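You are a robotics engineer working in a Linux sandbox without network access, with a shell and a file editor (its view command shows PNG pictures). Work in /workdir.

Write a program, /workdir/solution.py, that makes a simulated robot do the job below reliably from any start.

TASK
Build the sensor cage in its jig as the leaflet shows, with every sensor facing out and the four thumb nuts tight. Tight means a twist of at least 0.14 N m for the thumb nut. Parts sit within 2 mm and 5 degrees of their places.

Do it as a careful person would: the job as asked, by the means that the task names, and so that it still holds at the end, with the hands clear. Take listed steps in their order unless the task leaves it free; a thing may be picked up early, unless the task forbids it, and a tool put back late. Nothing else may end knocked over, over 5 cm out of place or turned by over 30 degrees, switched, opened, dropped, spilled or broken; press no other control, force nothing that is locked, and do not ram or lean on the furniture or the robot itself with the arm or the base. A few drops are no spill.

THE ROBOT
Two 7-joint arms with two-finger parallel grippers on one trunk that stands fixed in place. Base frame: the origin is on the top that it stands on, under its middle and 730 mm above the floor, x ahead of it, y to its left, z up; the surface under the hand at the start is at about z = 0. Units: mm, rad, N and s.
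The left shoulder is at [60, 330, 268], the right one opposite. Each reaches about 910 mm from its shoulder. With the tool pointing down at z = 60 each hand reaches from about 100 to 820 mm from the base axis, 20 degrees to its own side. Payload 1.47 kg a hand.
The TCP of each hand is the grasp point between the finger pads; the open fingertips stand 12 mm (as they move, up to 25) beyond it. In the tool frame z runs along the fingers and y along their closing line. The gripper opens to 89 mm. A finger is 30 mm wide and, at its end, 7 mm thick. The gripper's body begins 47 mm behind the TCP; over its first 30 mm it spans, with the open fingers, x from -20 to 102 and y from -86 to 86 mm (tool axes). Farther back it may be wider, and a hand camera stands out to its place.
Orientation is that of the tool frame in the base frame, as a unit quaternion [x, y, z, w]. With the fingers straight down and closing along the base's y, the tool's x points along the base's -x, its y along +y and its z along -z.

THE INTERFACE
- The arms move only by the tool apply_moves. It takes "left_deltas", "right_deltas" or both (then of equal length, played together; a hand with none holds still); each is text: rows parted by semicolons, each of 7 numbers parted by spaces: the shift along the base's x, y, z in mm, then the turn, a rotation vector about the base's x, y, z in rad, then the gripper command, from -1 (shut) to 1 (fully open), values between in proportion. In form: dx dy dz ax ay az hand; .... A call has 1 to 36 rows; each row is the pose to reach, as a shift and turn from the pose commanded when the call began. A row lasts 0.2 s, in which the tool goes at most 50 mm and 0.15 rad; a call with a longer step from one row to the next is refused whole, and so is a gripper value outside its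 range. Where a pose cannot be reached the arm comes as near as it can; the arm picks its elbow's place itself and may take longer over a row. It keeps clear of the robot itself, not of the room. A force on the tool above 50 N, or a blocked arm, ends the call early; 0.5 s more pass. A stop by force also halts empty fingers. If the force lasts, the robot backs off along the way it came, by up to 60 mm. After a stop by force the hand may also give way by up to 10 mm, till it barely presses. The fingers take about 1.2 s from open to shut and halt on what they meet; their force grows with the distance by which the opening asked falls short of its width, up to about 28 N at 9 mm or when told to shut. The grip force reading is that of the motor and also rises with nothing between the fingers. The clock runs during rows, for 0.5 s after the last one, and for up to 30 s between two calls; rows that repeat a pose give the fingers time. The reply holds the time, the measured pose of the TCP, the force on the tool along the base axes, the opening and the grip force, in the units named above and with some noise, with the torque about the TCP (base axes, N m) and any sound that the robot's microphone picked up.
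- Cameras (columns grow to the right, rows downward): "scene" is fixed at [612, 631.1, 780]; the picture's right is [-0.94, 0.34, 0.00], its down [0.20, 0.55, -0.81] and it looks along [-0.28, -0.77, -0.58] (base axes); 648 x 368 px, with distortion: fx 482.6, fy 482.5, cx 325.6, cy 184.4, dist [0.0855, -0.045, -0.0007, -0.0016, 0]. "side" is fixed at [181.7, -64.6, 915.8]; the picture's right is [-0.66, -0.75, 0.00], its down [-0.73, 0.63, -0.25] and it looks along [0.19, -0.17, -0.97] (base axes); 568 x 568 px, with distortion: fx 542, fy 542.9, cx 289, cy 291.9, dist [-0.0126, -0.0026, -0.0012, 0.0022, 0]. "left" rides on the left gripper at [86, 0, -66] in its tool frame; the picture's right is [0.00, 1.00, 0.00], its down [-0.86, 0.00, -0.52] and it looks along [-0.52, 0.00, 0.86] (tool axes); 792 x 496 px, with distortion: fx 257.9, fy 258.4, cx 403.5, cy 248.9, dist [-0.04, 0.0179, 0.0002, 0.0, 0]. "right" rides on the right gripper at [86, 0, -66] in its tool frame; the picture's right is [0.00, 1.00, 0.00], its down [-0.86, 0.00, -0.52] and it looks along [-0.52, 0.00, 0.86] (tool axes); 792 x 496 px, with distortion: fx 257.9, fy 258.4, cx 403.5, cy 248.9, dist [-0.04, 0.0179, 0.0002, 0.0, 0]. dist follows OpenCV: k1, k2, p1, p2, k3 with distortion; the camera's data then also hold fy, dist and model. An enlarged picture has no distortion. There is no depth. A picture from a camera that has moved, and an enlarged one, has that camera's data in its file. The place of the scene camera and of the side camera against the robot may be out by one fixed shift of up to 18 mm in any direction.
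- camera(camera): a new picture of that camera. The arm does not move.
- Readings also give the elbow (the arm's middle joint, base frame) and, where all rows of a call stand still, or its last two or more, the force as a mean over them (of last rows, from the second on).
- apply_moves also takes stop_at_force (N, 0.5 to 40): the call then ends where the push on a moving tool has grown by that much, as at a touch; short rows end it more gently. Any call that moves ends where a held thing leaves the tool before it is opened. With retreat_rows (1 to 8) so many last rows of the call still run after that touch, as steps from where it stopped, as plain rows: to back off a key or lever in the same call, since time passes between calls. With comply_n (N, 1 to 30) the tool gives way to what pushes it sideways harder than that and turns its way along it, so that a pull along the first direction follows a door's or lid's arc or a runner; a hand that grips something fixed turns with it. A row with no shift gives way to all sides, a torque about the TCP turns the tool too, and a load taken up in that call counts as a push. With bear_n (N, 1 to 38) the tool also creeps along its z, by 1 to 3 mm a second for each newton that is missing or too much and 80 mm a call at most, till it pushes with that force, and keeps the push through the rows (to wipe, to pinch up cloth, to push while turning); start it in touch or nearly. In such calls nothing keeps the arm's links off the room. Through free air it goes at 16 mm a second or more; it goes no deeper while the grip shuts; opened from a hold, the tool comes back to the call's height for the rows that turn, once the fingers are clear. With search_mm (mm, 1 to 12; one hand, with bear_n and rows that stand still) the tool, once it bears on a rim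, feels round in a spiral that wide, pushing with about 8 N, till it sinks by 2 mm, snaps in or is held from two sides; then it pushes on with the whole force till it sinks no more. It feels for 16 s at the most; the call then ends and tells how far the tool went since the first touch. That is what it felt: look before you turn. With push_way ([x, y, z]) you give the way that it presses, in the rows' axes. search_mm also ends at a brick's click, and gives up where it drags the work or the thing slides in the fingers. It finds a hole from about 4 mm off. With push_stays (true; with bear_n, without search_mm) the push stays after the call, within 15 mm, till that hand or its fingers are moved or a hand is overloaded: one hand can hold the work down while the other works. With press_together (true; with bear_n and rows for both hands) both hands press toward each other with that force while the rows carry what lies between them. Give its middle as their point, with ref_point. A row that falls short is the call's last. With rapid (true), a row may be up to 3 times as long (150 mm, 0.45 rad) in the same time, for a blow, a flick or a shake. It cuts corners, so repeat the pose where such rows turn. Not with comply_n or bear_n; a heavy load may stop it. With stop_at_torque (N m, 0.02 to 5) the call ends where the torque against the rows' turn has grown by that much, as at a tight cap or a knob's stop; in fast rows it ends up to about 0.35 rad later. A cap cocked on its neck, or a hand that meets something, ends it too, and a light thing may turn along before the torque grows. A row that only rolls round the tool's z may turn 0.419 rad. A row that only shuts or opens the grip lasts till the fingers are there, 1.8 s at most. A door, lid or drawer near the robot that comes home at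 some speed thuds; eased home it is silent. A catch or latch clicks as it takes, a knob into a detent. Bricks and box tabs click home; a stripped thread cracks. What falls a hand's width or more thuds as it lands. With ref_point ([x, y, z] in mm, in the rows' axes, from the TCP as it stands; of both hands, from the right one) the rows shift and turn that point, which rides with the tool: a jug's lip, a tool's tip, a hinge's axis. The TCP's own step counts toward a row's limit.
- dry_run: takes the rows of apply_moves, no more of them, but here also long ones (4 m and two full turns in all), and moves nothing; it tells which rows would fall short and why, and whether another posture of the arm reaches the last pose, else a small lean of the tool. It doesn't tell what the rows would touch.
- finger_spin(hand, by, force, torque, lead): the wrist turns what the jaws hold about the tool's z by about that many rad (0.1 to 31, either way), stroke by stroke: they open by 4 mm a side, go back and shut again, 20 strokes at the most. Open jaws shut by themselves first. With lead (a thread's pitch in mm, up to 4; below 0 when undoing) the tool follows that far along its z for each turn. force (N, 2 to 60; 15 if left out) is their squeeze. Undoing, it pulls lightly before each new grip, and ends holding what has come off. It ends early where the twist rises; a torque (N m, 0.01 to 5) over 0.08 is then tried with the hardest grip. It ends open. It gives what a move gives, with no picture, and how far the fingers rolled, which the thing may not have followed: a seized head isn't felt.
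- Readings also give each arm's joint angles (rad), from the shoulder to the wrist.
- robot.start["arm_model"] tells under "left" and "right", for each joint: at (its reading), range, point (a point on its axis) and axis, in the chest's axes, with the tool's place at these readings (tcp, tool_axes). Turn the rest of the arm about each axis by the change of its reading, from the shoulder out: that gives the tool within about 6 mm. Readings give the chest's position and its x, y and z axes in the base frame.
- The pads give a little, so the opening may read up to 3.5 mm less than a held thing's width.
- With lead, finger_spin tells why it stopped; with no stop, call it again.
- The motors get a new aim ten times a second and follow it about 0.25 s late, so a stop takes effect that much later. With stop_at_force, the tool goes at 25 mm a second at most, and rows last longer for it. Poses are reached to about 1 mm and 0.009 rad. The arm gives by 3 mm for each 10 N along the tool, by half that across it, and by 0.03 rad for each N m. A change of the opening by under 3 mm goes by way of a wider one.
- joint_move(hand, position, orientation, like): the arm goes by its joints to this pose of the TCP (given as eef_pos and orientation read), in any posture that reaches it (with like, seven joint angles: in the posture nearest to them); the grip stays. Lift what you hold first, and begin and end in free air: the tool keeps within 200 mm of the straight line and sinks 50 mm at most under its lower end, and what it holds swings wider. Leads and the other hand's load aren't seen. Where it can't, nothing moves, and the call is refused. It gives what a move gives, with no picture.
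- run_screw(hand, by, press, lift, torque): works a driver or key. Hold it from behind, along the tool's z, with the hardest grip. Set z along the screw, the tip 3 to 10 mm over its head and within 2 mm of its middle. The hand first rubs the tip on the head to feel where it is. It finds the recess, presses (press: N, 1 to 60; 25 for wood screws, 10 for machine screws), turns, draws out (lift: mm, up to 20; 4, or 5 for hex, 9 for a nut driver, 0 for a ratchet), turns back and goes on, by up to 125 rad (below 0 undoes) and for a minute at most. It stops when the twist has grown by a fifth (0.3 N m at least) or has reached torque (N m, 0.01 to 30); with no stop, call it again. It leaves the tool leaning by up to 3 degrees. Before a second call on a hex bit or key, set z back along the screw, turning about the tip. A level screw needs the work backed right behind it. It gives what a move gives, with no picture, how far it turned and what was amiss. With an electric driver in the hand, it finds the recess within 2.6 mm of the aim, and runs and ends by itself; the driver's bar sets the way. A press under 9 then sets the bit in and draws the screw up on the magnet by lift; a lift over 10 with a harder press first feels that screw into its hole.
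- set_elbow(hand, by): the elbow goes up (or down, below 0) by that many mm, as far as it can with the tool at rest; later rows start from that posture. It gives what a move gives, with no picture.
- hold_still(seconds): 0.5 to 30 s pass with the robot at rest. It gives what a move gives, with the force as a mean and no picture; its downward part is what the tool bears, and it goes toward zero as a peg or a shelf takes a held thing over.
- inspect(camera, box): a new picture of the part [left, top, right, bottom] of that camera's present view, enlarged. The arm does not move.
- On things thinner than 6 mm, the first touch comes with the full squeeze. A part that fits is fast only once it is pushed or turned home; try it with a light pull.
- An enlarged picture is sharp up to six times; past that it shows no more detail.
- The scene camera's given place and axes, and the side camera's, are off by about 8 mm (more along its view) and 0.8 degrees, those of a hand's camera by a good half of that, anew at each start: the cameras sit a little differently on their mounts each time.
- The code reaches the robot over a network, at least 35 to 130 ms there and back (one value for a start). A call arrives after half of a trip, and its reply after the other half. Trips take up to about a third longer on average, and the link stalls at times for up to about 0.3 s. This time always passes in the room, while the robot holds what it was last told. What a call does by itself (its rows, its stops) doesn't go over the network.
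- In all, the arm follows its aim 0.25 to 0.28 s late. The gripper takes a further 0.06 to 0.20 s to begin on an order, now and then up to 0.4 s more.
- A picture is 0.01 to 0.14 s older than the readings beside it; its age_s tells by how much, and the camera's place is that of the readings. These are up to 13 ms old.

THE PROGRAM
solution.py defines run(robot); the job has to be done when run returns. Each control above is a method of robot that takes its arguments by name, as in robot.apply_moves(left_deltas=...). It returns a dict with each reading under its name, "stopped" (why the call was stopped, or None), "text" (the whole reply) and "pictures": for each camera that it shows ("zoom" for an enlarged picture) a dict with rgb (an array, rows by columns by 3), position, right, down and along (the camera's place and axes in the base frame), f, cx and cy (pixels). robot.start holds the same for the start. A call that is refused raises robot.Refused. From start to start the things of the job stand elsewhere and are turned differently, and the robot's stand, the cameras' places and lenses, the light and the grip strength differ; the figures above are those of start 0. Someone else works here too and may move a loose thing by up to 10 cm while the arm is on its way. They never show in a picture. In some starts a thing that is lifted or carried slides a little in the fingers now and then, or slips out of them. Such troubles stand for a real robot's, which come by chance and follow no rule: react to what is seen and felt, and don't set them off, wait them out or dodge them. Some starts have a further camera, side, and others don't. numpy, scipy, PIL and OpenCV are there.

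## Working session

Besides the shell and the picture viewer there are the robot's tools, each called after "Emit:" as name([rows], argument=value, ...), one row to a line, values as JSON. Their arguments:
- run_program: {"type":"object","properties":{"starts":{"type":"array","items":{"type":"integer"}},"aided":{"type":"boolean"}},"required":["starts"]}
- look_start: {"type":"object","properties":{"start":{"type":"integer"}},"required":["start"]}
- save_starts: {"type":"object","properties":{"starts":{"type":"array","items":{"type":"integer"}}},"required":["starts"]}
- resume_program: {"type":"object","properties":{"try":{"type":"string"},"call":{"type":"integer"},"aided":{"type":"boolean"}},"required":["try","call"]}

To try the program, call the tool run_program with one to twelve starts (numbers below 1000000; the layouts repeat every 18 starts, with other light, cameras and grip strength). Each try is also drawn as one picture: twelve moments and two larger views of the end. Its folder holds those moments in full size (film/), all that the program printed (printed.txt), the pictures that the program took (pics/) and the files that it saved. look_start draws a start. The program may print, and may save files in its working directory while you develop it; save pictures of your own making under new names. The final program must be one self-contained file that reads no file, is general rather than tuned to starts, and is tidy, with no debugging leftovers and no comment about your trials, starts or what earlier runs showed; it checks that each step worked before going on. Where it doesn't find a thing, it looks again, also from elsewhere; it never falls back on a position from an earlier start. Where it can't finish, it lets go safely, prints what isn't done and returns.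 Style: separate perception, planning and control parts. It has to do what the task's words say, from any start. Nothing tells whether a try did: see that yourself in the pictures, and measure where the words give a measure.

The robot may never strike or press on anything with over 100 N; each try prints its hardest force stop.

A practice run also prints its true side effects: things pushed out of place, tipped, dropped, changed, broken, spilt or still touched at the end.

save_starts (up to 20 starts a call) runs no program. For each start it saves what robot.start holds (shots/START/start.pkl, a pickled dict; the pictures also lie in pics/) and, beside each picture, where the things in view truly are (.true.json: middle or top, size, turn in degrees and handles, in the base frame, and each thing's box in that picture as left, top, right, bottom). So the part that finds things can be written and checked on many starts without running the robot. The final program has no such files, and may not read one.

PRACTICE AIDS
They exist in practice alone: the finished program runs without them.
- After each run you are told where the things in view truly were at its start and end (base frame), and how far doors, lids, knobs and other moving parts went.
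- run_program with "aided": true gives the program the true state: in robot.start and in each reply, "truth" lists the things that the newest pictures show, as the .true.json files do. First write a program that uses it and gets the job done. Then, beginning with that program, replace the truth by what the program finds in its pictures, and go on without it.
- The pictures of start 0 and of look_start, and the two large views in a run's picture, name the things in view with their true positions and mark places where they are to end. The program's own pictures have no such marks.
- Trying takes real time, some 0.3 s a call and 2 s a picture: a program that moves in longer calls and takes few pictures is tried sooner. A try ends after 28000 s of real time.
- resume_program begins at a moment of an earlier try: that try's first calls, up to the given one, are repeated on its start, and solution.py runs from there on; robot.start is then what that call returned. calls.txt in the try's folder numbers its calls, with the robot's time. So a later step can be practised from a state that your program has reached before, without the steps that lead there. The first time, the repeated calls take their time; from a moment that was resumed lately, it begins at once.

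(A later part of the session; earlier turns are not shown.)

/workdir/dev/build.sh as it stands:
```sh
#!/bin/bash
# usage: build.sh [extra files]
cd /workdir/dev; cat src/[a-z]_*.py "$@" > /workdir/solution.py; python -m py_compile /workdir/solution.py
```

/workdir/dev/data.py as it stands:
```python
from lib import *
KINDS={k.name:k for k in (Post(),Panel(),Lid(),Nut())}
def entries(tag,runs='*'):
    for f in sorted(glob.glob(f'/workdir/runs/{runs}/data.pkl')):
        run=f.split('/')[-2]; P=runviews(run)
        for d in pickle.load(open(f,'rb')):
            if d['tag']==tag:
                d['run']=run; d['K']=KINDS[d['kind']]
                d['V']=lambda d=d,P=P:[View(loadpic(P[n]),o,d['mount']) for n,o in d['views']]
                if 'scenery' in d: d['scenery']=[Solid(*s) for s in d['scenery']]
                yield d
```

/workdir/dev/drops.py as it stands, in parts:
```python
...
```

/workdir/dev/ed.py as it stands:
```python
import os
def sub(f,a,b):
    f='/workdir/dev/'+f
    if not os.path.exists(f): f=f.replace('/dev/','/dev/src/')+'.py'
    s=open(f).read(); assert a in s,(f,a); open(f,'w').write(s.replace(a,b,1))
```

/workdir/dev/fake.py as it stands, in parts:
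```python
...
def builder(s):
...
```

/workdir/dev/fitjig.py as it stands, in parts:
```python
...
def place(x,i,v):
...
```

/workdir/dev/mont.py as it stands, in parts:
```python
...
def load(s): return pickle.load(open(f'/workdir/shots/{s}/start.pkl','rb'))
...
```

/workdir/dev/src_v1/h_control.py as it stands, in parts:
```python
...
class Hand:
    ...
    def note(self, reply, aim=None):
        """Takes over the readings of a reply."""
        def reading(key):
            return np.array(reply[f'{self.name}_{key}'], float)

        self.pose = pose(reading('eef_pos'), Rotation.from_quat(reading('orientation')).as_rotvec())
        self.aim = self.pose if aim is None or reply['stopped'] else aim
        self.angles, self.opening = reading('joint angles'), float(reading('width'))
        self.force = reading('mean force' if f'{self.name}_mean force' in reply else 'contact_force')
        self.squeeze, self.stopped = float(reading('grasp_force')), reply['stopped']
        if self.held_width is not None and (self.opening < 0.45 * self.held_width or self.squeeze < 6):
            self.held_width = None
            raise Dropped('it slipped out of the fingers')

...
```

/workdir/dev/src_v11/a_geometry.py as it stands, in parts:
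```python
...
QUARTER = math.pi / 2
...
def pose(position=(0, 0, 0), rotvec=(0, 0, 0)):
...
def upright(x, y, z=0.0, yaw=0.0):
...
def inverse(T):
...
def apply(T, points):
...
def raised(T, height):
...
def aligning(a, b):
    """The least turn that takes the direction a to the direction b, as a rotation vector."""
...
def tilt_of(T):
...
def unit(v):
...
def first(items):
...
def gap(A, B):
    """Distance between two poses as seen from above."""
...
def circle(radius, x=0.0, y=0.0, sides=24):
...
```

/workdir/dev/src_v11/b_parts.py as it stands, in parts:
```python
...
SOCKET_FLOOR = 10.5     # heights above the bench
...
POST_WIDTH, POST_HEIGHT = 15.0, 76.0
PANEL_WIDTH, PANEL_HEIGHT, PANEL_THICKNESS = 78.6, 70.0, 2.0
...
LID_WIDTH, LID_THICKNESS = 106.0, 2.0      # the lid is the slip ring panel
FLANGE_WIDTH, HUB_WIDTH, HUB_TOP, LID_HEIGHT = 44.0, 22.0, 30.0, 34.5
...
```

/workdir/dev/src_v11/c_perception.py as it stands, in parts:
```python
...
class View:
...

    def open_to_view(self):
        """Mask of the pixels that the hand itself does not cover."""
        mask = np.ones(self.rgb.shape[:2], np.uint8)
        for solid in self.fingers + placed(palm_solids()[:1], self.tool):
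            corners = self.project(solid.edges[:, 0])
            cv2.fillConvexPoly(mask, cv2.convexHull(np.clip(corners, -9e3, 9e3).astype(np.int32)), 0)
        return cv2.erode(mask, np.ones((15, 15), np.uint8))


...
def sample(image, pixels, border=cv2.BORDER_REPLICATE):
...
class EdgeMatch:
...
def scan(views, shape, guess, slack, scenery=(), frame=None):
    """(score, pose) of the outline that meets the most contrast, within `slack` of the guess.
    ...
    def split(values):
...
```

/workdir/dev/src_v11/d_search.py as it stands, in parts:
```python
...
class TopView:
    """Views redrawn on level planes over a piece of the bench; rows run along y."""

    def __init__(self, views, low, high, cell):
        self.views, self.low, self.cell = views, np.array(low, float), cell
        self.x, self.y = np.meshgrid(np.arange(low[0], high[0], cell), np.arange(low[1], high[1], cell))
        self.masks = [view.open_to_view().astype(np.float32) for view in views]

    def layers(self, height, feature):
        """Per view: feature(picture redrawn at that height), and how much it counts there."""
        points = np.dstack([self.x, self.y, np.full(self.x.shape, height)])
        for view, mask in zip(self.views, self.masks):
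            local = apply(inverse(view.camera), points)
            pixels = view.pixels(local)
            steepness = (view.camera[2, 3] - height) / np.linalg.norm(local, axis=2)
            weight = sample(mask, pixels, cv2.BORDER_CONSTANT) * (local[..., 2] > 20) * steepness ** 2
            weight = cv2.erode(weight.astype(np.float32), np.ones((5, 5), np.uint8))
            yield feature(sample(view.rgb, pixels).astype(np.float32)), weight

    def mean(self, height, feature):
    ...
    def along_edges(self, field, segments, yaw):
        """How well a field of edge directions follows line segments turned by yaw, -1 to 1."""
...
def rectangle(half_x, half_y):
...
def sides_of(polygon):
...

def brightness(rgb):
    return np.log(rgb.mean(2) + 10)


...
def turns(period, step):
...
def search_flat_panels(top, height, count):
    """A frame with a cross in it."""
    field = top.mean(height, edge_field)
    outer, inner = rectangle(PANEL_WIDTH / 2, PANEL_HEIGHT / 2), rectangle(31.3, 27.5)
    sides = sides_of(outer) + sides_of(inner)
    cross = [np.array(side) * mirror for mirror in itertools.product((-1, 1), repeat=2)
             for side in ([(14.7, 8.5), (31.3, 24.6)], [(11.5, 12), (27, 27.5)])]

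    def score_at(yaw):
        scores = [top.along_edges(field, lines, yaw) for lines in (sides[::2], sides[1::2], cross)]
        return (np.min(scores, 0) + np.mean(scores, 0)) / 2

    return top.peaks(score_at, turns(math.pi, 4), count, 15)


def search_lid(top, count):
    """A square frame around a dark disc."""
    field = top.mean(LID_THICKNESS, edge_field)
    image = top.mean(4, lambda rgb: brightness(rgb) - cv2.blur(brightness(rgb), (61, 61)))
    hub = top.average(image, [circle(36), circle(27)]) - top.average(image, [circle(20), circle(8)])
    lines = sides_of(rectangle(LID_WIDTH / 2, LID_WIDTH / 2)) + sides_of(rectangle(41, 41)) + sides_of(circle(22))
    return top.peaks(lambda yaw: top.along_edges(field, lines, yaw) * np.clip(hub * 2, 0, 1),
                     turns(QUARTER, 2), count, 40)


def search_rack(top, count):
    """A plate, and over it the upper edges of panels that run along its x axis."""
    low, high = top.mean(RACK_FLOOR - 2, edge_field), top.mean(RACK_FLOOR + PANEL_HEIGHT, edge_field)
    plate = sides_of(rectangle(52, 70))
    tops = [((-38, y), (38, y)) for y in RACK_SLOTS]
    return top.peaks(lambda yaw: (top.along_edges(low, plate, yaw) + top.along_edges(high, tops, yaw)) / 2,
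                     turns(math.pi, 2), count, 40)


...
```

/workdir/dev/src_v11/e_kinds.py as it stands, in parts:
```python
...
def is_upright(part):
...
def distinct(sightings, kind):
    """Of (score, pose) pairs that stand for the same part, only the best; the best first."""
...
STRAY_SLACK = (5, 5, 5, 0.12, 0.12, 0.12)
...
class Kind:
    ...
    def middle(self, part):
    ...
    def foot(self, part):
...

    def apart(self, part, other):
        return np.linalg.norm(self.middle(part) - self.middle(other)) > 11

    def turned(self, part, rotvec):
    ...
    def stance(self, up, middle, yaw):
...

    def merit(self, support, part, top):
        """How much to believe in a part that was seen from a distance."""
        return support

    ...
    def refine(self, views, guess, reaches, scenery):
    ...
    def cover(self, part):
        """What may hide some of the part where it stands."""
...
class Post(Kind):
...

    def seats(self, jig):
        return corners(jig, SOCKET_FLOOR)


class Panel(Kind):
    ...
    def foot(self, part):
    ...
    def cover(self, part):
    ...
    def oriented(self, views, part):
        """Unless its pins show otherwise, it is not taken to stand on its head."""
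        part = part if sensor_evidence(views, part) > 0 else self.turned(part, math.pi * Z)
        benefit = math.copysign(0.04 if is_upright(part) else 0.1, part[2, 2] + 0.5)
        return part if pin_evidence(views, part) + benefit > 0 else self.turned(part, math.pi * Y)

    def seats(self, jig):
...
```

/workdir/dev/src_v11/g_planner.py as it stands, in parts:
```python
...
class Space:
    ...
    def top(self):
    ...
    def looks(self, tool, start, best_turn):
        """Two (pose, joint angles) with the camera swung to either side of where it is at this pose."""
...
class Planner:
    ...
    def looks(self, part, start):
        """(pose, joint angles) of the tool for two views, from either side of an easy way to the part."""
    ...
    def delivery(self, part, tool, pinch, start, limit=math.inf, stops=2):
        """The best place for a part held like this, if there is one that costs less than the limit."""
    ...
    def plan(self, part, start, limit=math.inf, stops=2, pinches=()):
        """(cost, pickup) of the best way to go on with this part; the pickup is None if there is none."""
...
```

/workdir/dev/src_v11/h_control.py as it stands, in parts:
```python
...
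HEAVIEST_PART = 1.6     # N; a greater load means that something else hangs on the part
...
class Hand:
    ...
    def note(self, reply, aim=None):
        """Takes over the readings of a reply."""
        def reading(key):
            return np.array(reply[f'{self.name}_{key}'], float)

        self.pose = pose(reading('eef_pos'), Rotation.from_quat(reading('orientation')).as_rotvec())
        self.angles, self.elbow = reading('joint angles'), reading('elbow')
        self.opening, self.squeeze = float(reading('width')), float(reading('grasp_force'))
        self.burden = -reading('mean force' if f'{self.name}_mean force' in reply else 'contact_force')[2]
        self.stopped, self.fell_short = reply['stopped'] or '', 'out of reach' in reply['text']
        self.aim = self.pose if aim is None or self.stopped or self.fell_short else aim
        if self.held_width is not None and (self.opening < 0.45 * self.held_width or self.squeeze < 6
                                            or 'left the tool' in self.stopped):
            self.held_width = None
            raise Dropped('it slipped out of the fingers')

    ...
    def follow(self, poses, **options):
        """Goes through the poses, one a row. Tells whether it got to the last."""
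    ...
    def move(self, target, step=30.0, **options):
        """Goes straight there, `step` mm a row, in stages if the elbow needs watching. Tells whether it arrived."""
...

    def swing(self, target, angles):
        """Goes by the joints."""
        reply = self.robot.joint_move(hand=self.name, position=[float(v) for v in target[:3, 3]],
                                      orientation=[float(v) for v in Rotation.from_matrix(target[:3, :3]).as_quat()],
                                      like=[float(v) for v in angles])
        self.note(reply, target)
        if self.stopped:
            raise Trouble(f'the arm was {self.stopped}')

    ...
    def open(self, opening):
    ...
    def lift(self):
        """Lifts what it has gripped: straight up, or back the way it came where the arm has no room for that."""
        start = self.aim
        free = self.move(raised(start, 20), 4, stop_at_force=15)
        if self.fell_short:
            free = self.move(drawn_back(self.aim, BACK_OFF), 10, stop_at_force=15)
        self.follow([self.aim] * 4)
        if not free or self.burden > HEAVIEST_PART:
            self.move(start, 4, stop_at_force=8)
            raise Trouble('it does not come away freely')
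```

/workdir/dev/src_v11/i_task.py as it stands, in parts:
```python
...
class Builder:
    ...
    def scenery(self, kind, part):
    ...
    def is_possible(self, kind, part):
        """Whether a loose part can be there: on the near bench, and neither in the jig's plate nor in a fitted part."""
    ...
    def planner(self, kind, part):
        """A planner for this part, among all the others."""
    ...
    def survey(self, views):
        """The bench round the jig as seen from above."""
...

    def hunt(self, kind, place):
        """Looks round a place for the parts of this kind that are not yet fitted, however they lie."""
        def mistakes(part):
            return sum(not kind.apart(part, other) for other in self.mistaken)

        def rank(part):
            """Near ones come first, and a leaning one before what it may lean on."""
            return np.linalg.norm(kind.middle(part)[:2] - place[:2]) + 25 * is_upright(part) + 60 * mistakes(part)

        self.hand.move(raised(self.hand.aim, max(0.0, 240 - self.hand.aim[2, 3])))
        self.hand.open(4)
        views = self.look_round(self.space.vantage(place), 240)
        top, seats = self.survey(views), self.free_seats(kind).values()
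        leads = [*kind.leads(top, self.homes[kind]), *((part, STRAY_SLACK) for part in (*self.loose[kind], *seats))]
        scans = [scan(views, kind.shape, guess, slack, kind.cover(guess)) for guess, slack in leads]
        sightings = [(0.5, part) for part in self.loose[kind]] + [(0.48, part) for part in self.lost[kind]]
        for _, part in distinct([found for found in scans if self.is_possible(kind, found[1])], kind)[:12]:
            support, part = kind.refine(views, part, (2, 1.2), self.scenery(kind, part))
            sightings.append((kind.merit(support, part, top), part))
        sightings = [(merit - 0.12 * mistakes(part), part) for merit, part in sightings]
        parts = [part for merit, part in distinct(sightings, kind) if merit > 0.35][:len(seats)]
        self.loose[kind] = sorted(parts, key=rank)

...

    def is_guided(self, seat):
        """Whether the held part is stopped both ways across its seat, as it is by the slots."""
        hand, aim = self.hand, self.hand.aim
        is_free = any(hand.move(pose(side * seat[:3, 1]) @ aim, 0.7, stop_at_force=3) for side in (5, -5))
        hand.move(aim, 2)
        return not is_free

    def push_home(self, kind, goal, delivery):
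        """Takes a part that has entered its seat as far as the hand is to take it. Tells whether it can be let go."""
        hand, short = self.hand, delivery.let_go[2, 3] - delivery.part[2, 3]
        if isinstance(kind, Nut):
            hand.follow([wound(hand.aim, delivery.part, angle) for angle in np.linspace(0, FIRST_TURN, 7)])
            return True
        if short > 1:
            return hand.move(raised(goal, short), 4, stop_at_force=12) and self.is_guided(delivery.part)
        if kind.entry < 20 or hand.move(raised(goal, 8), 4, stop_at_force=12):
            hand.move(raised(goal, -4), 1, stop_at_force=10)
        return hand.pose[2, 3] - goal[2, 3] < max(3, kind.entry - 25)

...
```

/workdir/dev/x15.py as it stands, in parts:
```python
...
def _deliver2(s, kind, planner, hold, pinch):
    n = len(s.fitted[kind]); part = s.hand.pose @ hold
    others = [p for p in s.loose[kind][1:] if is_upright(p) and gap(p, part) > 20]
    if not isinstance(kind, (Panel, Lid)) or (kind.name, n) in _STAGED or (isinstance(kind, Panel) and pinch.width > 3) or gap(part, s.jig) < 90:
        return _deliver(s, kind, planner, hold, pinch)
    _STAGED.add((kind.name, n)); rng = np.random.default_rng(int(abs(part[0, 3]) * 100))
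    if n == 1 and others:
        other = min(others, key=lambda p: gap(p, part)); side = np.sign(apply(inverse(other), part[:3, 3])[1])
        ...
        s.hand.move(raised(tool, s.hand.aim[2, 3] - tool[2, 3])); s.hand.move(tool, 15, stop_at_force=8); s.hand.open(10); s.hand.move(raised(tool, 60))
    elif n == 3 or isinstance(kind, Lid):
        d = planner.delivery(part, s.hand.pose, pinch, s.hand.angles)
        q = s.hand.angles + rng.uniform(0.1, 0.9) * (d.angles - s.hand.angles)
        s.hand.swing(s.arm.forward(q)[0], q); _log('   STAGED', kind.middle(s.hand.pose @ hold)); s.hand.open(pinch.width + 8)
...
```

```bash
cd /workdir/dev; cat > t51.py <<'EOF'
from data import *
import copy
def hemisphere(count):
    k=np.arange(count)+.5; z=k/count
    return np.c_[np.sqrt(1-z*z)*np.cos(2.39996*k),np.sqrt(1-z*z)*np.sin(2.39996*k),z]
class Slant(TopView):
    def __init__(s,top,frame,reach,cell):
        s.views=[]
        for v in top.views:
            w=copy.copy(v); w.given=inverse(frame)@v.given; s.views.append(w)
        s.masks=top.masks; s.cell=cell; s.low=np.array([-reach,-reach],float)
        s.x,s.y=np.meshgrid(*[np.arange(-reach,reach,cell)]*2)
def search_slanted(top,middle,groups,period,N=130,cell=3.,dh=7,reach=110):
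    found=[]
    for normal in hemisphere(N):
        frame=pose(middle,aligning(Z,normal)); T=Slant(top,frame,reach,cell); hs=np.arange(-56,57,dh)
        field=np.vstack([T.mean(h,edge_field) for h in hs])
        best=[]
        for yaw in turns(period,7.5):
            sc=[T.along_edges(field,l,yaw) for l in groups]; sc=((np.min(sc,0)+np.mean(sc,0))/2).reshape(len(hs),*T.x.shape)
            k,i,j=np.unravel_index(sc.argmax(),sc.shape)
            best.append((sc[k,i,j],frame@upright(T.x[i,j],T.y[i,j],hs[k],yaw)))
        found.append(max(best,key=first))
    return sorted(found,key=first,reverse=True)
for run,name,n,at in (('038_start208','slip ring panel',734,(305,-426,66)),('038_start211','sensor panel',350,(241,-353,94)),('038_start206','slip ring panel',572,(324,-376,103)))[int(sys.argv[1])::2]:
    d=[d for d in entries('hunt',run) if d['n']==n][0]; V=d['V'](); K=d['K']; top=TopView(V,(0,0),(9,9),3.)
    lid='slip' in name
    S=sides_of(rectangle(53,53))+sides_of(rectangle(41,41)) if lid else sides_of(rectangle(39.3,35))+sides_of(rectangle(31.3,27.5))
    t=time.time(); F=search_slanted(top,np.r_[d['place'][:2],60],[S[::2],S[1::2]],QUARTER if lid else math.pi); print(run,at,round(time.time()-t))
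    for sc,T in F[:10]:
        cands=[T,T@pose(rotvec=math.pi*X)] if lid else [T@pose(rotvec=QUARTER*X)@pose(-K.shape.middle)]
        r=[]
        for c in cands:
            s1,p=scan(V,K.shape,c,(6,6,6,.15,.15,.15)); s2,p=K.refine(V,p,(2,1.2),()); r.append((s1,s2,p))
        s1,s2,p=max(r,key=first)
        print(f'{sc:.2f}',T[:3,3].round(),T[:3,2].round(1),f'scan {s1:.2f} fit {s2:.2f}',K.middle(p).round(),p[:3,2].round(1))
EOF
export OMP_NUM_THREADS=1; (python t51.py 1 > /tmp/b.txt 2>&1 &); python t51.py 0; sleep 2; cat /tmp/b.txt
```

```text
038_start208 (305, -426, 66) 50
0.39 [ 337. -345.   62.] [-0.  -0.5  0.9] scan 0.17 fit 0.28 [ 342. -355.   77.] [-0.1 -0.3  0.9]
0.37 [ 339. -351.   76.] [-0.1  0.   1. ] scan 0.17 fit 0.28 [ 341. -350.   62.] [ 0.1  0.1 -1. ]
0.35 [ 340. -344.   61.] [ 0.1 -0.3  0.9] scan 0.16 fit 0.28 [ 339. -339.   45.] [-0.1  0.3 -0.9]
0.35 [ 339. -349.   69.] [-0.3 -0.1  1. ] scan 0.18 fit 0.29 [ 338. -351.   80.] [-0.4 -0.1  0.9]
0.35 [ 340. -346.   67.] [-0.1 -0.2  1. ] scan 0.15 fit 0.30 [ 338. -347.   43.] [ 0.   0.2 -1. ]
0.35 [ 339. -348.   69.] [0.1 0.1 1. ] scan 0.16 fit 0.29 [ 337. -350.   82.] [-0.  0.  1.]
0.34 [ 340. -346.   61.] [-0.2 -0.5  0.8] scan 0.17 fit 0.29 [ 341. -336.   41.] [ 0.3  0.5 -0.8]
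0.34 [ 340. -351.   78.] [0.1 0.3 1. ] scan 0.15 fit 0.28 [ 343. -355.   57.] [-0.1 -0.1 -1. ]
0.34 [ 338. -324.   52.] [-0.3 -0.9  0.3] scan 0.17 fit 0.26 [ 336. -347.   61.] [-0.2 -1.   0.2]
0.33 [ 341. -344.   69.] [-0.3  0.2  0.9] scan 0.16 fit 0.27 [ 350. -346.   53.] [ 0.4 -0.1 -0.9]
038_start206 (324, -376, 103) 52
0.53 [ 322. -377.   88.] [-0.1  0.   1. ] scan 0.43 fit 0.74 [ 324. -376.  103.] [-0.  0.  1.]
0.49 [ 325. -375.   88.] [0.1 0.1 1. ] scan 0.42 fit 0.74 [ 324. -376.  103.] [-0. -0.  1.]
0.48 [ 324. -375.   82.] [-0.1 -0.2  1. ] scan 0.42 fit 0.74 [ 324. -376.  103.] [-0.  0.  1.]
0.47 [ 326. -377.   75.] [-0.1  0.2  1. ] scan 0.36 fit 0.74 [ 324. -376.  102.] [0. 0. 1.]
0.46 [ 322. -376.   74.] [ 0.2 -0.1  1. ] scan 0.31 fit 0.76 [ 324. -376.  103.] [0. 0. 1.]
0.44 [ 322. -377.   67.] [0.4 0.1 0.9] scan 0.22 fit 0.36 [ 327. -376.   90.] [0.3 0.  1. ]
0.44 [ 325. -376.   69.] [-0.3  0.2  0.9] scan 0.24 fit 0.31 [ 321. -374.   97.] [-0.2  0.3  0.9]
0.44 [ 324. -376.   75.] [0.1 0.3 1. ] scan 0.35 fit 0.72 [ 324. -376.  102.] [0. 0. 1.]
0.44 [ 327. -376.   76.] [-0.3 -0.1  1. ] scan 0.39 fit 0.74 [ 324. -376.  103.] [-0.  0.  1.]
0.42 [ 324. -378.   81.] [ 0.1 -0.3  0.9] scan 0.34 fit 0.68 [ 324. -376.   70.] [ 0.  0. -1.]
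038_start211 (241, -353, 94) 84
0.45 [ 354. -460.   -9.] [-0.1 -0.2  1. ] scan 0.18 fit 0.35 [ 354. -461.   -3.] [ 1.  -0.1 -0.2]
0.42 [ 359. -450.    0.] [-0.2 -0.3  0.9] scan 0.15 fit 0.29 [ 369. -458.    5.] [-0.  -1.  -0.2]
0.36 [ 244. -351.   93.] [-1.   0.1  0.1] scan 0.37 fit 0.44 [ 241. -351.   87.] [-0.1 -0.8  0.7]
0.36 [ 363. -458.   25.] [-0.4 -0.3  0.9] scan 0.17 fit 0.30 [ 367. -459.   19.] [-0.1 -1.  -0. ]
0.35 [ 239. -312.   57.] [-0.1 -1.   0.2] scan 0.41 fit 0.41 [ 238. -307.   50.] [ 0.1  0.  -1. ]
0.35 [ 245. -352.   98.] [1.  0.1 0.1] scan 0.47 fit 0.67 [ 243. -353.   93.] [ 0.  -0.7 -0.7]
0.34 [ 238. -307.   43.] [ 0.2 -1.   0.1] scan 0.41 fit 0.43 [ 240. -307.   47.] [ 1.  0. -0.]
0.34 [ 239. -305.   41.] [-0.2 -1.   0. ] scan 0.43 fit 0.44 [ 237. -305.   46.] [ 0.  0. -1.]
0.34 [ 237. -304.   45.] [0.  1.  0.1] scan 0.45 fit 0.42 [ 234. -305.   41.] [ 1.  0. -0.]
0.34 [ 250. -353.  103.] [ 1.  -0.3  0. ] scan 0.36 fit 0.42 [ 247. -355.   99.] [ 0.1  0.8 -0.6]
```

```bash
cd /workdir/dev; python - <<'EOF'
s=open('t51.py').read()
s=s.replace("    for sc,T in F[:10]:","    t=time.time(); out=[]\n    for rank,(sc,T) in enumerate(F):")
s=s.replace("s1,p=scan(V,K.shape,c,(6,6,6,.15,.15,.15)); s2,p=K.refine(V,p,(2,1.2),()); r.append((s1,s2,p))","s1,p=scan(V,K.shape,c,STRAY_SLACK); r.append((s1,0,p))")
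s=s.replace("        print(f'{sc:.2f}'","        out.append((s1,rank,sc,T,p))\n    print(time.time()-t)\n    for s1,rank,sc,T,p in sorted(out,key=first,reverse=True)[:7]:\n        s2,p=K.refine(V,p,(2,1.2),())\n        print(rank,f'{sc:.2f}'").replace("[int(sys.argv[1])::2]","[int(sys.argv[1])::3]")
open('t52.py','w').write(s)
EOF
export OMP_NUM_THREADS=1; (python t52.py 0 > /tmp/b.txt 2>&1 &); python t52.py 1; sleep 20; cat /tmp/b.txt
```

```text
038_start211 (241, -353, 94) 90
44.0665762424469
12 0.32 [ 238. -355.   87.] [ 1.  -0.1  0.2] scan 0.49 fit 0.68 [ 243. -353.   93.] [ 0.  -0.7 -0.7]
5 0.35 [ 245. -352.   98.] [1.  0.1 0.1] scan 0.46 fit 0.67 [ 243. -353.   93.] [ 0.  -0.7 -0.7]
8 0.34 [ 237. -304.   45.] [0.  1.  0.1] scan 0.44 fit 0.44 [ 234. -306.   42.] [ 1. -0. -0.]
7 0.34 [ 239. -305.   41.] [-0.2 -1.   0. ] scan 0.42 fit 0.41 [ 239. -305.   45.] [ 0.  0. -1.]
6 0.34 [ 238. -307.   43.] [ 0.2 -1.   0.1] scan 0.41 fit 0.41 [ 238. -307.   45.] [1. 0. 0.]
71 0.24 [ 281. -350.   13.] [-1.  -0.   0.2] scan 0.39 fit 0.36 [ 286. -352.   14.] [ 0.1 -1.  -0. ]
4 0.35 [ 239. -312.   57.] [-0.1 -1.   0.2] scan 0.39 fit 0.37 [ 237. -309.   52.] [ 0.1 -0.  -1. ]
```

```bash
sleep 45; cat /tmp/b.txt
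```

```text
038_start208 (305, -426, 66) 53
107.25964879989624
43 0.27 [ 309. -408.   43.] [-0.4 -0.8  0.4] scan 0.27 fit 0.35 [ 302. -429.   54.] [-0.4 -0.8  0.3]
104 0.21 [ 283. -339.   17.] [-1.  -0.   0.2] scan 0.24 fit 0.32 [ 297. -337.   16.] [ 1.  -0.1 -0.1]
54 0.26 [ 271. -351.  -25.] [1.  0.1 0.1] scan 0.22 fit 0.27 [ 258. -353.  -19.] [-1.   0.   0.1]
124 0.18 [ 402. -381.   10.] [0.9 0.1 0.5] scan 0.22 fit 0.25 [ 416. -374.   20.] [1.  0.1 0.3]
31 0.30 [ 342. -321.   33.] [ 0.2 -0.8  0.5] scan 0.21 fit 0.28 [ 340. -310.   21.] [-0.   0.9 -0.4]
55 0.26 [ 335. -321.   68.] [0.  1.  0.1] scan 0.21 fit 0.26 [ 331. -295.   66.] [-0.1  1.   0.1]
102 0.21 [ 281. -347.  -43.] [ 1.  -0.1  0.2] scan 0.20 fit 0.29 [ 299. -349.  -36.] [ 1.  -0.1  0.1]
```

```bash
cd /workdir/dev; cat > t53.py <<'EOF'
from data import *
from fake import builder
for run,name,n,at,nrm,lay in (('038_start208','slip ring panel',734,(309,-408,43),(-.4,-.8,.4),10),('038_start211','sensor panel',350,(243,-353,93),(1,0,0),13),('038_start206','slip ring panel',572,(324,-376,86),(0,0,1),8)):
    d=[d for d in entries('hunt',run) if d['n']==n][0]; V=d['V'](); b=builder(lay); K=[k for k in b.kinds if k.name==name][0]
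    lid='slip' in name; F=pose(at,aligning(Z,unit(np.array(nrm,float))))
    c=[F@upright(0,0,0,y)@(np.eye(4) if lid else pose(rotvec=QUARTER*X)@pose(-K.shape.middle)) for y in turns(QUARTER if lid else math.pi,10)]
    s1,p=max((scan(V,K.shape,q,STRAY_SLACK) for q in c),key=first)
    s2,p=max([(s1,p),scan(V,K.shape,p,(14,14,3,.04,.04,.04) if lid else (9,3,9,.04,.04,.04))],key=first)
    s3,p=K.refine(V,p,(2,1.2),()); print(run,round(s1,2),round(s2,2),round(s3,2),K.middle(p),p[:3,2],K.foot(p))
    for k in b.kinds[:b.kinds.index(K)]: b.fitted[k]=dict(enumerate(k.seats(b.jig))); b.loose[k]=[]
    b.fitted[K]=d['fitted']; b.loose[K]=[]; b.survey(V)
    for q in ([p] if lid else [p,K.turned(p,math.pi*Z),K.turned(p,math.pi*Y)]):
        t=time.time(); P=b.planner(K,q); c,pk=P.plan(q,b.hand.angles); print(' looks',len(P.looks(q,b.hand.angles)),'plan',round(c,1),end=' ')
        if pk: D=P.delivery(pk.part,pk.tool,pk.pinch,pk.angles); print(pk.pinch.width,pk.pinch.point,pk.tool[:3,2],'->',D.seat,D.part[:3,3],D.part[:3,2],end=' ')
        print(round(time.time()-t))
EOF
OMP_NUM_THREADS=1 python t53.py
```

```text
038_start208 0.33 0.39 0.61 [ 305.91 -426.48   65.06] [-0.42 -0.84  0.35] -0.12190767465413188
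 looks 2 plan 17.5 2.0 [46.  0.  1.] [-0.16 -0.31 -0.94] -> None [ 278. -208.    0.] [0. 0. 1.] 1
038_start211 0.51 0.51 0.67 [ 242.53 -353.46   93.07] [ 0.   -0.69 -0.73] 42.23081104592265
 looks 2 plan 32.1 2.0 [0.  0.  8.5] [ 0.01 -0.52 -0.85] -> None [ 364. -237.    6.] [-0. -1.  0.] 19
 looks 2 plan 32.9 2.0 [0.  0.  8.5] [ 0.01 -0.52 -0.85] -> None [ 364. -237.    6.] [-0. -1.  0.] 20
 looks 2 plan 10.6 2.0 [ 0.   0.  61.5] [ 0.04  0.29 -0.95] -> 1 [ 192.  -350.    15.5] [0. 0. 1.] 1
038_start206 0.43 0.43 0.74 [ 323.89 -376.16  102.5 ] [-0.    0.01  1.  ] 84.81752216390528
 looks 2 plan 0.4 22.0 [ 0.  0. 19.] [-0. -0. -1.] -> 0 [ 336.  -350.    86.5] [0. 0. 1.] 0
```

```bash
cd /workdir/dev; ./sl 038_start201 | cut -c1-220; grep -n "PINS\|SENSOR" ../runs/038_start201/log.txt | awk '{printf "%s %s %s %s| ", $1,$3,$5,$7}'; echo; cat ../runs/038*/log.txt | grep PINS | awk '{z=$5<0?-$5:$5; k=z>0.995?"up":(z>0.7?"lean":"flat"); a[k]=a[k]" "$2*($5<-0.7?-1:1)} END{for(k in a) print k,a[k]}' | cut -c1-900
```

```text
T278:  staged H 340,-378,41 339,-388,41 305,-405,40 
312 L29 340,-378,42 z-0.2,-0.1,1.0 s0.78 P10.82 w2.0@0,0,62 T324: pick the fingers did not shut on it H 341,-378,39 339,-388,41 305,-405,40 
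359 L31 341,-379,40 z-0.2,-0.1,1.0 s0.68 P33.97 w78.6@0,-14,33 D None 514,-69,6 z-0.7,0.7,0.0 
389 L34 484,-38,6 z-0.7,0.7,-0.0 s0.65 P17.81 w78.6@0,0,56 D 1 292,-150,16 z0.0,0.0,1.0 T434: deliver>insert it does not go in 
447 L38 486,-39,6 z-0.7,0.7,-0.0 s0.70 P19.6 w78.6@0,0,56 D 1 292,-150,16 z0.0,0.0,1.0 
489 L42 292,-151,50 z-0.0,0.0,1.0 s0.70 
497 L43 338,-387,42 z-0.1,-0.0,1.0 s0.82 P11.14 w2.0@0,0,62 D 0 335,-106,16 z0.0,0.0,1.0 
535 L47 335,-106,50 z0.0,0.0,1.0 s0.72 
543 L48 304,-404,41 z-0.1,-0.0,1.0 s0.76 P11.89 w2.0@0,0,62 D 2 336,-194,16 z0.0,0.0,1.0 T564:  staged H 223,-351,5 
598 L51 223,-351,6 z0.6,-0.8,0.0 s0.73 P30.99 w78.6@0,0,56 D 2 336,-194,16 z0.0,0.0,1.0 
639 L55 336,-193,51 z0.0,0.0,1.0 s0.68 P36.32 w2.0@0,0,8 T653: pick it slipped out of the fingers H 335,-193,46 
691 L57 335,-193,50 z0.0,-0.0,1.0 s0.58 P36.42 w2.0@0,0,8 T707: pick>rise it slipped out of the fingers H 335,-193,50 
741 L59 335,-193,50 z-0.0,-0.0,-1.0 s0.75 
749 L60 478,-172,17 z-0.0,-0.0,1.0 s0.63 P1.53 w22.0@0,0,19 D 0 336,-150,86 z0.0,0.0,1.0 T775:  staged H 508,-135,15 
807 L63 507,-135,17 z-0.1,-0.6,-0.8 s0.73 P25.81 w2.0@0,46,1 D None 476,-204,0 z0.0,0.0,1.0 
843 L66 469,-192,17 z-0.0,-0.0,1.0 s0.58 P1.21 w22.0@0,0,19 D 0 336,-150,86 z0.0,0.0,1.0 
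879 L70 336,-150,102 z0.0,-0.0,1.0 s0.59 
210: 0.202  | 211: 0.133 1.0 -0.04| 248: 0.166  | 249: 0.1 1.0 0.0| 256: 0.144  | 257: 0.074 1.0 -0.03| 313: 0.075  | 314: 0.04 0.97 -0.24| 360: 0.09  | 361: 0.008 0.98 -0.21| 390: 0.095  | 391: 0.0 -0.0 -1.0| 448: 0.093  | 449: 0.0 -0.0 -1.0| 490: 0.218  | 491: 0.17 1.0 -0.0| 498: 0.14  | 499: 0.048 1.0 -0.06| 536: 0.238  | 537: 0.202 1.0 -0.0| 544: 0.146  | 545: 0.093 1.0 -0.06| 599: -0.093  | 600: 0.0 0.0 -1.0| 640: 0.109  | 641: -0.101 1.0 0.0| 692: 0.106  | 693: -0.112 1.0 -0.0| 742: 0.109  | 743: 0.093 -1.0 0.0| 
up  0.133 0.1 0.074 0.04 0.008 0 0 0.17 0.048 0.202 0.093 0 -0.101 -0.112 0.093 0.164 0.06 0.16 -0.004 0.005 0 0 0 0 -0.11 0 0 0 0 0 0.178 0.187 0.198 0.167 0 0 0 -0.103 0 0.046 0.198 0.083 0.258 0.234 0.028 0 0 0 0 0.07 0.164 0.168 0.176 0.385 0.009 0.027 0.174 0.081 0.079 -0.004 0.013 -0.002 -0.011 0 0 -0.229 0 0 0.168 0.114 0.191 0.092 0.54 -0.336 0.133 0.038 0.216 0.108 0.2 -0.005 -0.055 0 0 0 0 -0.272 0 0.173 0.004 0.132 0.179 0.048 0 0 0 0 0.062 0.155 0.096 0.138 0.003 0.001 0.06 0.192 0.045 0.066 0.176 0.001
```

```bash
cd /workdir/dev; cat > /tmp/e7.py <<'EOF'
from ed import sub
sub('e_kinds', "0.04 if is_upright(part) else 0.1", "0.04 if tilt_of(part) < 0.1 else 0.1")
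# probe
sub('h_control', "        self.burden = -reading('mean force' if f'{self.name}_mean force' in reply else 'contact_force')[2]\n",
                 "        self.force = reading('mean force' if f'{self.name}_mean force' in reply else 'contact_force')\n")
sub('h_control', "self.burden > HEAVIEST_PART", "-self.force[2] > HEAVIEST_PART")
sub('h_control', '''    def swing(self''', '''    def is_guided(self, across):
        """Whether what it holds is pushed back from both sides, as a plate is in a slot."""
        start, pushes = self.aim, []
        for way in (across, -across):
            self.follow([pose(min(shift, 4) * way) @ start for shift in range(1, 12)], stop_at_force=5)
            pushes.append(math.inf if self.stopped else -self.force @ way)
        self.move(start, 2)
        return min(pushes) > 0.6

    def swing(self''')
sub('i_task', '''    def is_guided(self, seat):
        """Whether the held part is stopped both ways across its seat, as it is by the slots."""
        hand, aim = self.hand, self.hand.aim
        is_free = any(hand.move(pose(side * seat[:3, 1]) @ aim, 0.7, stop_at_force=3) for side in (5, -5))
        hand.move(aim, 2)
        return not is_free

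''', '')
sub('i_task', "self.is_guided(delivery.part)", "hand.is_guided(delivery.part[:3, 1])")
# slanted search
sub('c_perception', '''    def open_to_view(self):''', '''    @functools.cached_property
    def open_to_view(self):''')
sub('c_perception', "return cv2.erode(mask, np.ones((15, 15), np.uint8))", "return cv2.erode(mask, np.ones((15, 15), np.uint8)).astype(np.float32)")
sub('d_search', '''    """Views redrawn on level planes over a piece of the bench; rows run along y."""

    def __init__(self, views, low, high, cell):
        self.views, self.low, self.cell = views, np.array(low, float), cell
''', '''    """Views redrawn on planes that are level in a frame, by default the bench's; rows run along y."""

    def __init__(self, views, low, high, cell, frame=np.eye(4)):
        self.views, self.low, self.cell, self.frame = views, np.array(low, float), cell, frame
''')
sub('d_search', "        self.masks = [view.open_to_view().astype(np.float32) for view in views]\n", "")
sub('d_search', '''        for view, mask in zip(self.views, self.masks):
            local = apply(inverse(view.camera), points)
            pixels = view.pixels(local)
            steepness = (view.camera[2, 3] - height) / np.linalg.norm(local, axis=2)
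            weight = sample(mask, pixels''', '''        for view in self.views:
            camera = inverse(self.frame) @ view.camera
            local = apply(inverse(camera), points)
            pixels = view.pixels(local)
            steepness = (camera[2, 3] - height) / np.linalg.norm(local, axis=2)
            weight = sample(view.open_to_view, pixels''')
sub('d_search', '''def brightness(rgb):''', '''PANEL_FRAME = sides_of(rectangle(PANEL_WIDTH / 2, PANEL_HEIGHT / 2)) + sides_of(rectangle(31.3, 27.5))
LID_FRAME = sides_of(rectangle(LID_WIDTH / 2, LID_WIDTH / 2)) + sides_of(rectangle(41, 41))


def brightness(rgb):''')
sub('d_search', '''    outer, inner = rectangle(PANEL_WIDTH / 2, PANEL_HEIGHT / 2), rectangle(31.3, 27.5)
    sides = sides_of(outer) + sides_of(inner)
''', '')
sub('d_search', "(sides[::2], sides[1::2], cross)", "(PANEL_FRAME[::2], PANEL_FRAME[1::2], cross)")
sub('d_search', "lines = sides_of(rectangle(LID_WIDTH / 2, LID_WIDTH / 2)) + sides_of(rectangle(41, 41)) + sides_of(circle(22))", "lines = LID_FRAME + sides_of(circle(FLANGE_WIDTH / 2))")
sub('d_search', '''def search_rack(''', '''def search_slanted(views, middle, sides, period):
    """Poses of a frame with these sides that lies at any slant near a point, the likeliest first."""
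    heights, yaws, found = np.arange(-56, 57, 7), turns(period, 7.5), []
    for k in np.arange(0.5, 130):       # an even spread of directions for it to face in
        slant = upright(*middle, 2.4 * k) @ pose(rotvec=math.acos(k / 130) * Y)
        top = TopView(views, (-100, -100), (100, 100), 3.0, slant)
        field = np.vstack([top.mean(height, edge_field) for height in heights])
        scores = np.array([[top.along_edges(field, lines, yaw) for yaw in yaws] for lines in (sides[::2], sides[1::2])])
        score = (scores.min(0) + scores.mean(0)).reshape(len(yaws), len(heights), -1)
        turn, layer, cell = np.unravel_index(score.argmax(), score.shape)
        found.append((score.max(), slant @ upright(top.x.flat[cell], top.y.flat[cell], heights[layer], yaws[turn])))
    return [plane for _, plane in sorted(found, key=first, reverse=True)]


def search_rack(''')
sub('e_kinds', '''    def merit(self, support, part, top):
        """How much''', '''    def slanted(self, views, middle):
        """Rough poses in which a part may hang on the cage or lean on it."""
        return []

    def leads_at_cage(self, views, place):
        guesses = [guess for guess in self.slanted(views, (*place[:2], 60)) if self.foot(guess) > -20]
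        scans = [scan(views, self.shape, guess, STRAY_SLACK) for guess in guesses[:100]]
        return [(part, (14, 14, 14, 0.04, 0.04, 0.04)) for _, part in distinct(scans, self)[:8]]

    def merit(self, support, part, top):
        """How much''')
sub('e_kinds', '''    def apart(self, part, other):
        """One may lean''', '''    def slanted(self, views, middle):
        return [plane @ self.stance(Y, (0, 0, 0), 0) for plane in search_slanted(views, middle, PANEL_FRAME, math.pi)]

    def apart(self, part, other):
        """One may lean''')
sub('e_kinds', '''    def seats(self, jig):
        return [raised(jig, SOCKET_FLOOR + POST_HEIGHT)]
''', '''    def slanted(self, views, middle):
        return [plane @ pose(rotvec=turn * X)
                for plane in search_slanted(views, middle, LID_FRAME, QUARTER) for turn in (0, math.pi)]

    def seats(self, jig):
        return [raised(jig, SOCKET_FLOOR + POST_HEIGHT)]
''')
sub('i_task', '''    def hunt(self, kind, place):
''', '''    def follow_up(self, kind, leads, top):
        """(merit, pose) for the leads that hold up best."""
        scans = [scan(top.views, kind.shape, guess, slack, kind.cover(guess)) for guess, slack in leads]
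        for _, part in distinct([found for found in scans if self.is_possible(kind, found[1])], kind)[:12]:
            support, part = kind.refine(top.views, part, (2, 1.2), self.scenery(kind, part))
            yield kind.merit(support, part, top), part

    def hunt(self, kind, place):
''')
sub('i_task', '''        scans = [scan(views, kind.shape, guess, slack, kind.cover(guess)) for guess, slack in leads]
        sightings = [(0.5, part) for part in self.loose[kind]] + [(0.48, part) for part in self.lost[kind]]
        for _, part in distinct([found for found in scans if self.is_possible(kind, found[1])], kind)[:12]:
            support, part = kind.refine(views, part, (2, 1.2), self.scenery(kind, part))
            sightings.append((kind.merit(support, part, top), part))
''', '''        sightings = [(0.5, part) for part in self.loose[kind]] + list(self.follow_up(kind, leads, top))
        if gap(pose(place), self.jig) < 110 and sum(merit >= 0.5 for merit, _ in distinct(sightings, kind)) < len(seats):
            sightings += self.follow_up(kind, kind.leads_at_cage(views, place), top)
        sightings += [(0.48, part) for part in self.lost[kind]]
''')
EOF
PYTHONPATH=. python /tmp/e7.py && ./build.sh && python unused.py; awk 'length>120' src/*.py; cat hunt.py
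```

```text
unused ['_', 'run']
2196 lines; Counter({115: 26, 120: 4})
        if gap(pose(place), self.jig) < 110 and sum(merit >= 0.5 for merit, _ in distinct(sightings, kind)) < len(seats):
from drops import *
class R: Refused=RuntimeError
def run_hunt(d,verbose=True):
    s=int(d['run'][-3:])%18
    R.start=pickle.load(open(f'/workdir/shots/{s}/start.pkl','rb')); b=Builder(R); b.jig=d['jig']; b.space.middle=b.jig[:3,3]
    V=views_of(d); b.look_round=lambda *a:V; b.hand.move=lambda *a:True
    kind=[k for k in b.kinds if k.name==d['kind']][0]
    h={'corner post':38,'sensor panel':35,'slip ring panel':17,'thumb nut':6}[kind.name]
    b.homes[kind]=[upright(t['centre'][0],t['centre'][1],t['centre'][2]-h,math.radians(t['yaw'])) for t in truth(s) if t['name']==kind.name]
    T=[t for t in d['truth'] if t['name']==d['kind']]
    rec=[]; ref=kind.refine
    def refine(*a):
        r=ref(*a); return r
    mer=kind.merit
    def merit(s,p,t):
        m=mer(s,p,t); rec.append((m,p)); return m
    kind.merit=merit
    t0=time.time(); b.hunt(kind,d['at'])
    def err(P): return min(np.linalg.norm(kind.middle(P)-t['centre']) for t in T)
    return b,kind,T,rec,err,time.time()-t0
if __name__=='__main__':
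  D=all_drops()
  idx=[i for i,d in enumerate(D) if sys.argv[1] in d['kind']] if not sys.argv[1].isdigit() else map(int,sys.argv[1:])
  for i in idx:
    b,kind,T,rec,err,dt=run_hunt(D[i])
    got=[min([np.linalg.norm(kind.middle(P)-t['centre']) for P in b.loose[kind]],default=999) for t in T]
    print(i,'err',np.round(got,1),'tilt',[t['tilt'] for t in T],'|',*[f"{sup:.2f}{'*'*int(err(P)<5)}" for sup,P in rec],f'{dt:.0f}s',flush=True)
```

```bash
cd /workdir/dev; cat > /tmp/e8.py <<'EOF'
from ed import sub
sub('i_task', '''        def rank(part):
''', '''        def believed(least):
            merits = [(merit - 0.12 * mistakes(part), part) for merit, part in sightings]
            return [part for merit, part in distinct(merits, kind) if merit >= least][:len(seats)]

        def rank(part):
''')
sub('i_task', "if gap(pose(place), self.jig) < 110 and sum(merit >= 0.5 for merit, _ in distinct(sightings, kind)) < len(seats):", "if len(believed(0.5)) < len(seats) and gap(pose(place), self.jig) < 110:")
sub('i_task', '''        sightings = [(merit - 0.12 * mistakes(part), part) for merit, part in sightings]
        parts = [part for merit, part in distinct(sightings, kind) if merit > 0.35][:len(seats)]
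        self.loose[kind] = sorted(parts, key=rank)
''', '''        self.loose[kind] = sorted(believed(0.35), key=rank)
''')
EOF
PYTHONPATH=. python /tmp/e8.py && ./build.sh && python unused.py; awk 'length>120' src/*.py
cat > t54.py <<'EOF'
from data import *
import fake
class R: Refused=RuntimeError
for arg in sys.argv[1:]:
    run,n=arg.split(':'); d=[d for d in entries('hunt',run) if d['n']==int(n)][0]; V=d['V']()
    R.start=pickle.load(open(f'/workdir/shots/{int(run[-3:])%18}/start.pkl','rb')); b=Builder(R); b.jig=d['jig']; b.space.middle=b.jig[:3,3]
    K=[k for k in b.kinds if k.name==d['kind']][0]
    for k in b.kinds[:b.kinds.index(K)]: b.fitted[k]=dict(enumerate(k.seats(b.jig)))
    b.fitted[K]=d['fitted']; b.loose[K]=d['loose']; b.homes[K]=d['homes']; b.look_round=lambda *a:V; b.hand.move=b.hand.open=lambda *a:True
    rec=[]; K.merit=lambda s,p,t:(rec.append(round(s,2)),s)[1]
    t=time.time(); b.hunt(K,d['place']); print(arg,[(K.middle(p).round(),p[:3,2].round(1)) for p in b.loose[K]],rec,round(time.time()-t),flush=True)
EOF
export OMP_NUM_THREADS=1; (python t54.py 038_start208:734 038_start206:572 > /tmp/b.txt 2>&1 &); python t54.py 038_start211:350 038_start208:784; sleep 5; cat /tmp/b.txt
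```

```text
unused ['_', 'run']
2198 lines; Counter({115: 26, 120: 3})
038_start211:350 [(array([ 242., -353.,   93.]), array([ 0. , -0.7, -0.7]))] [0.3, 0.31, 0.19, 0.35, 0.26, 0.36, 0.36, 0.26, 0.31, 0.32, 0.21, 0.29, 0.67, 0.21, 0.36] 128
038_start208:784 [(array([277.,  15.,  21.]), array([ 0. , -0.5, -0.9]))] [0.37, 0.25, 0.23, 0.18, 0.15, 0.16, 0.11, 0.23, 0.11, 0.11, 0.07, 0.08, 0.25, 0.27, 0.21, 0.18, 0.25, 0.23] 87
038_start208:734 [(array([ 306., -427.,   65.]), array([-0.4, -0.8,  0.3]))] [0.22, 0.33, 0.29, 0.15, 0.23, 0.16, 0.12, 0.13, 0.14, 0.19, 0.17, 0.11, 0.61, 0.46, 0.19, 0.24, 0.24, 0.26, 0.24, 0.21] 96
038_start206:572 [(array([ 324., -376.,  103.]), array([-0.,  0.,  1.]))] [0.21, 0.24, 0.15, 0.16, 0.23, 0.11, 0.16, 0.21, 0.19, 0.15, 0.13, 0.11, 0.75, 0.69, 0.21, 0.23] 91
```

```bash
cd /workdir/dev; sed -i 's/np.arange(-56, 57, 7)/np.arange(-77, 78, 7)/' src/d_search.py; sed -e 's/if n == 1 and others:/if False:/; s/rng.uniform(0.1, 0.9)/rng.uniform(0.55, 0.92)/; s/elif n == 3 or/elif n == 2 or/' x15.py > x16.py; cat >> x16.py <<'EOF'
Builder.PATIENCE = 14
EOF
cp -r src src_v12; ./build.sh dbg.py x16.py && tail -4 ../solution.py; grep -c "search_slanted" ../solution.py
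```

```text
    for k in b.kinds[:3]: b.fit_all(k)
    b.stand_clear()
_run = _x
Builder.PATIENCE = 14
3
```

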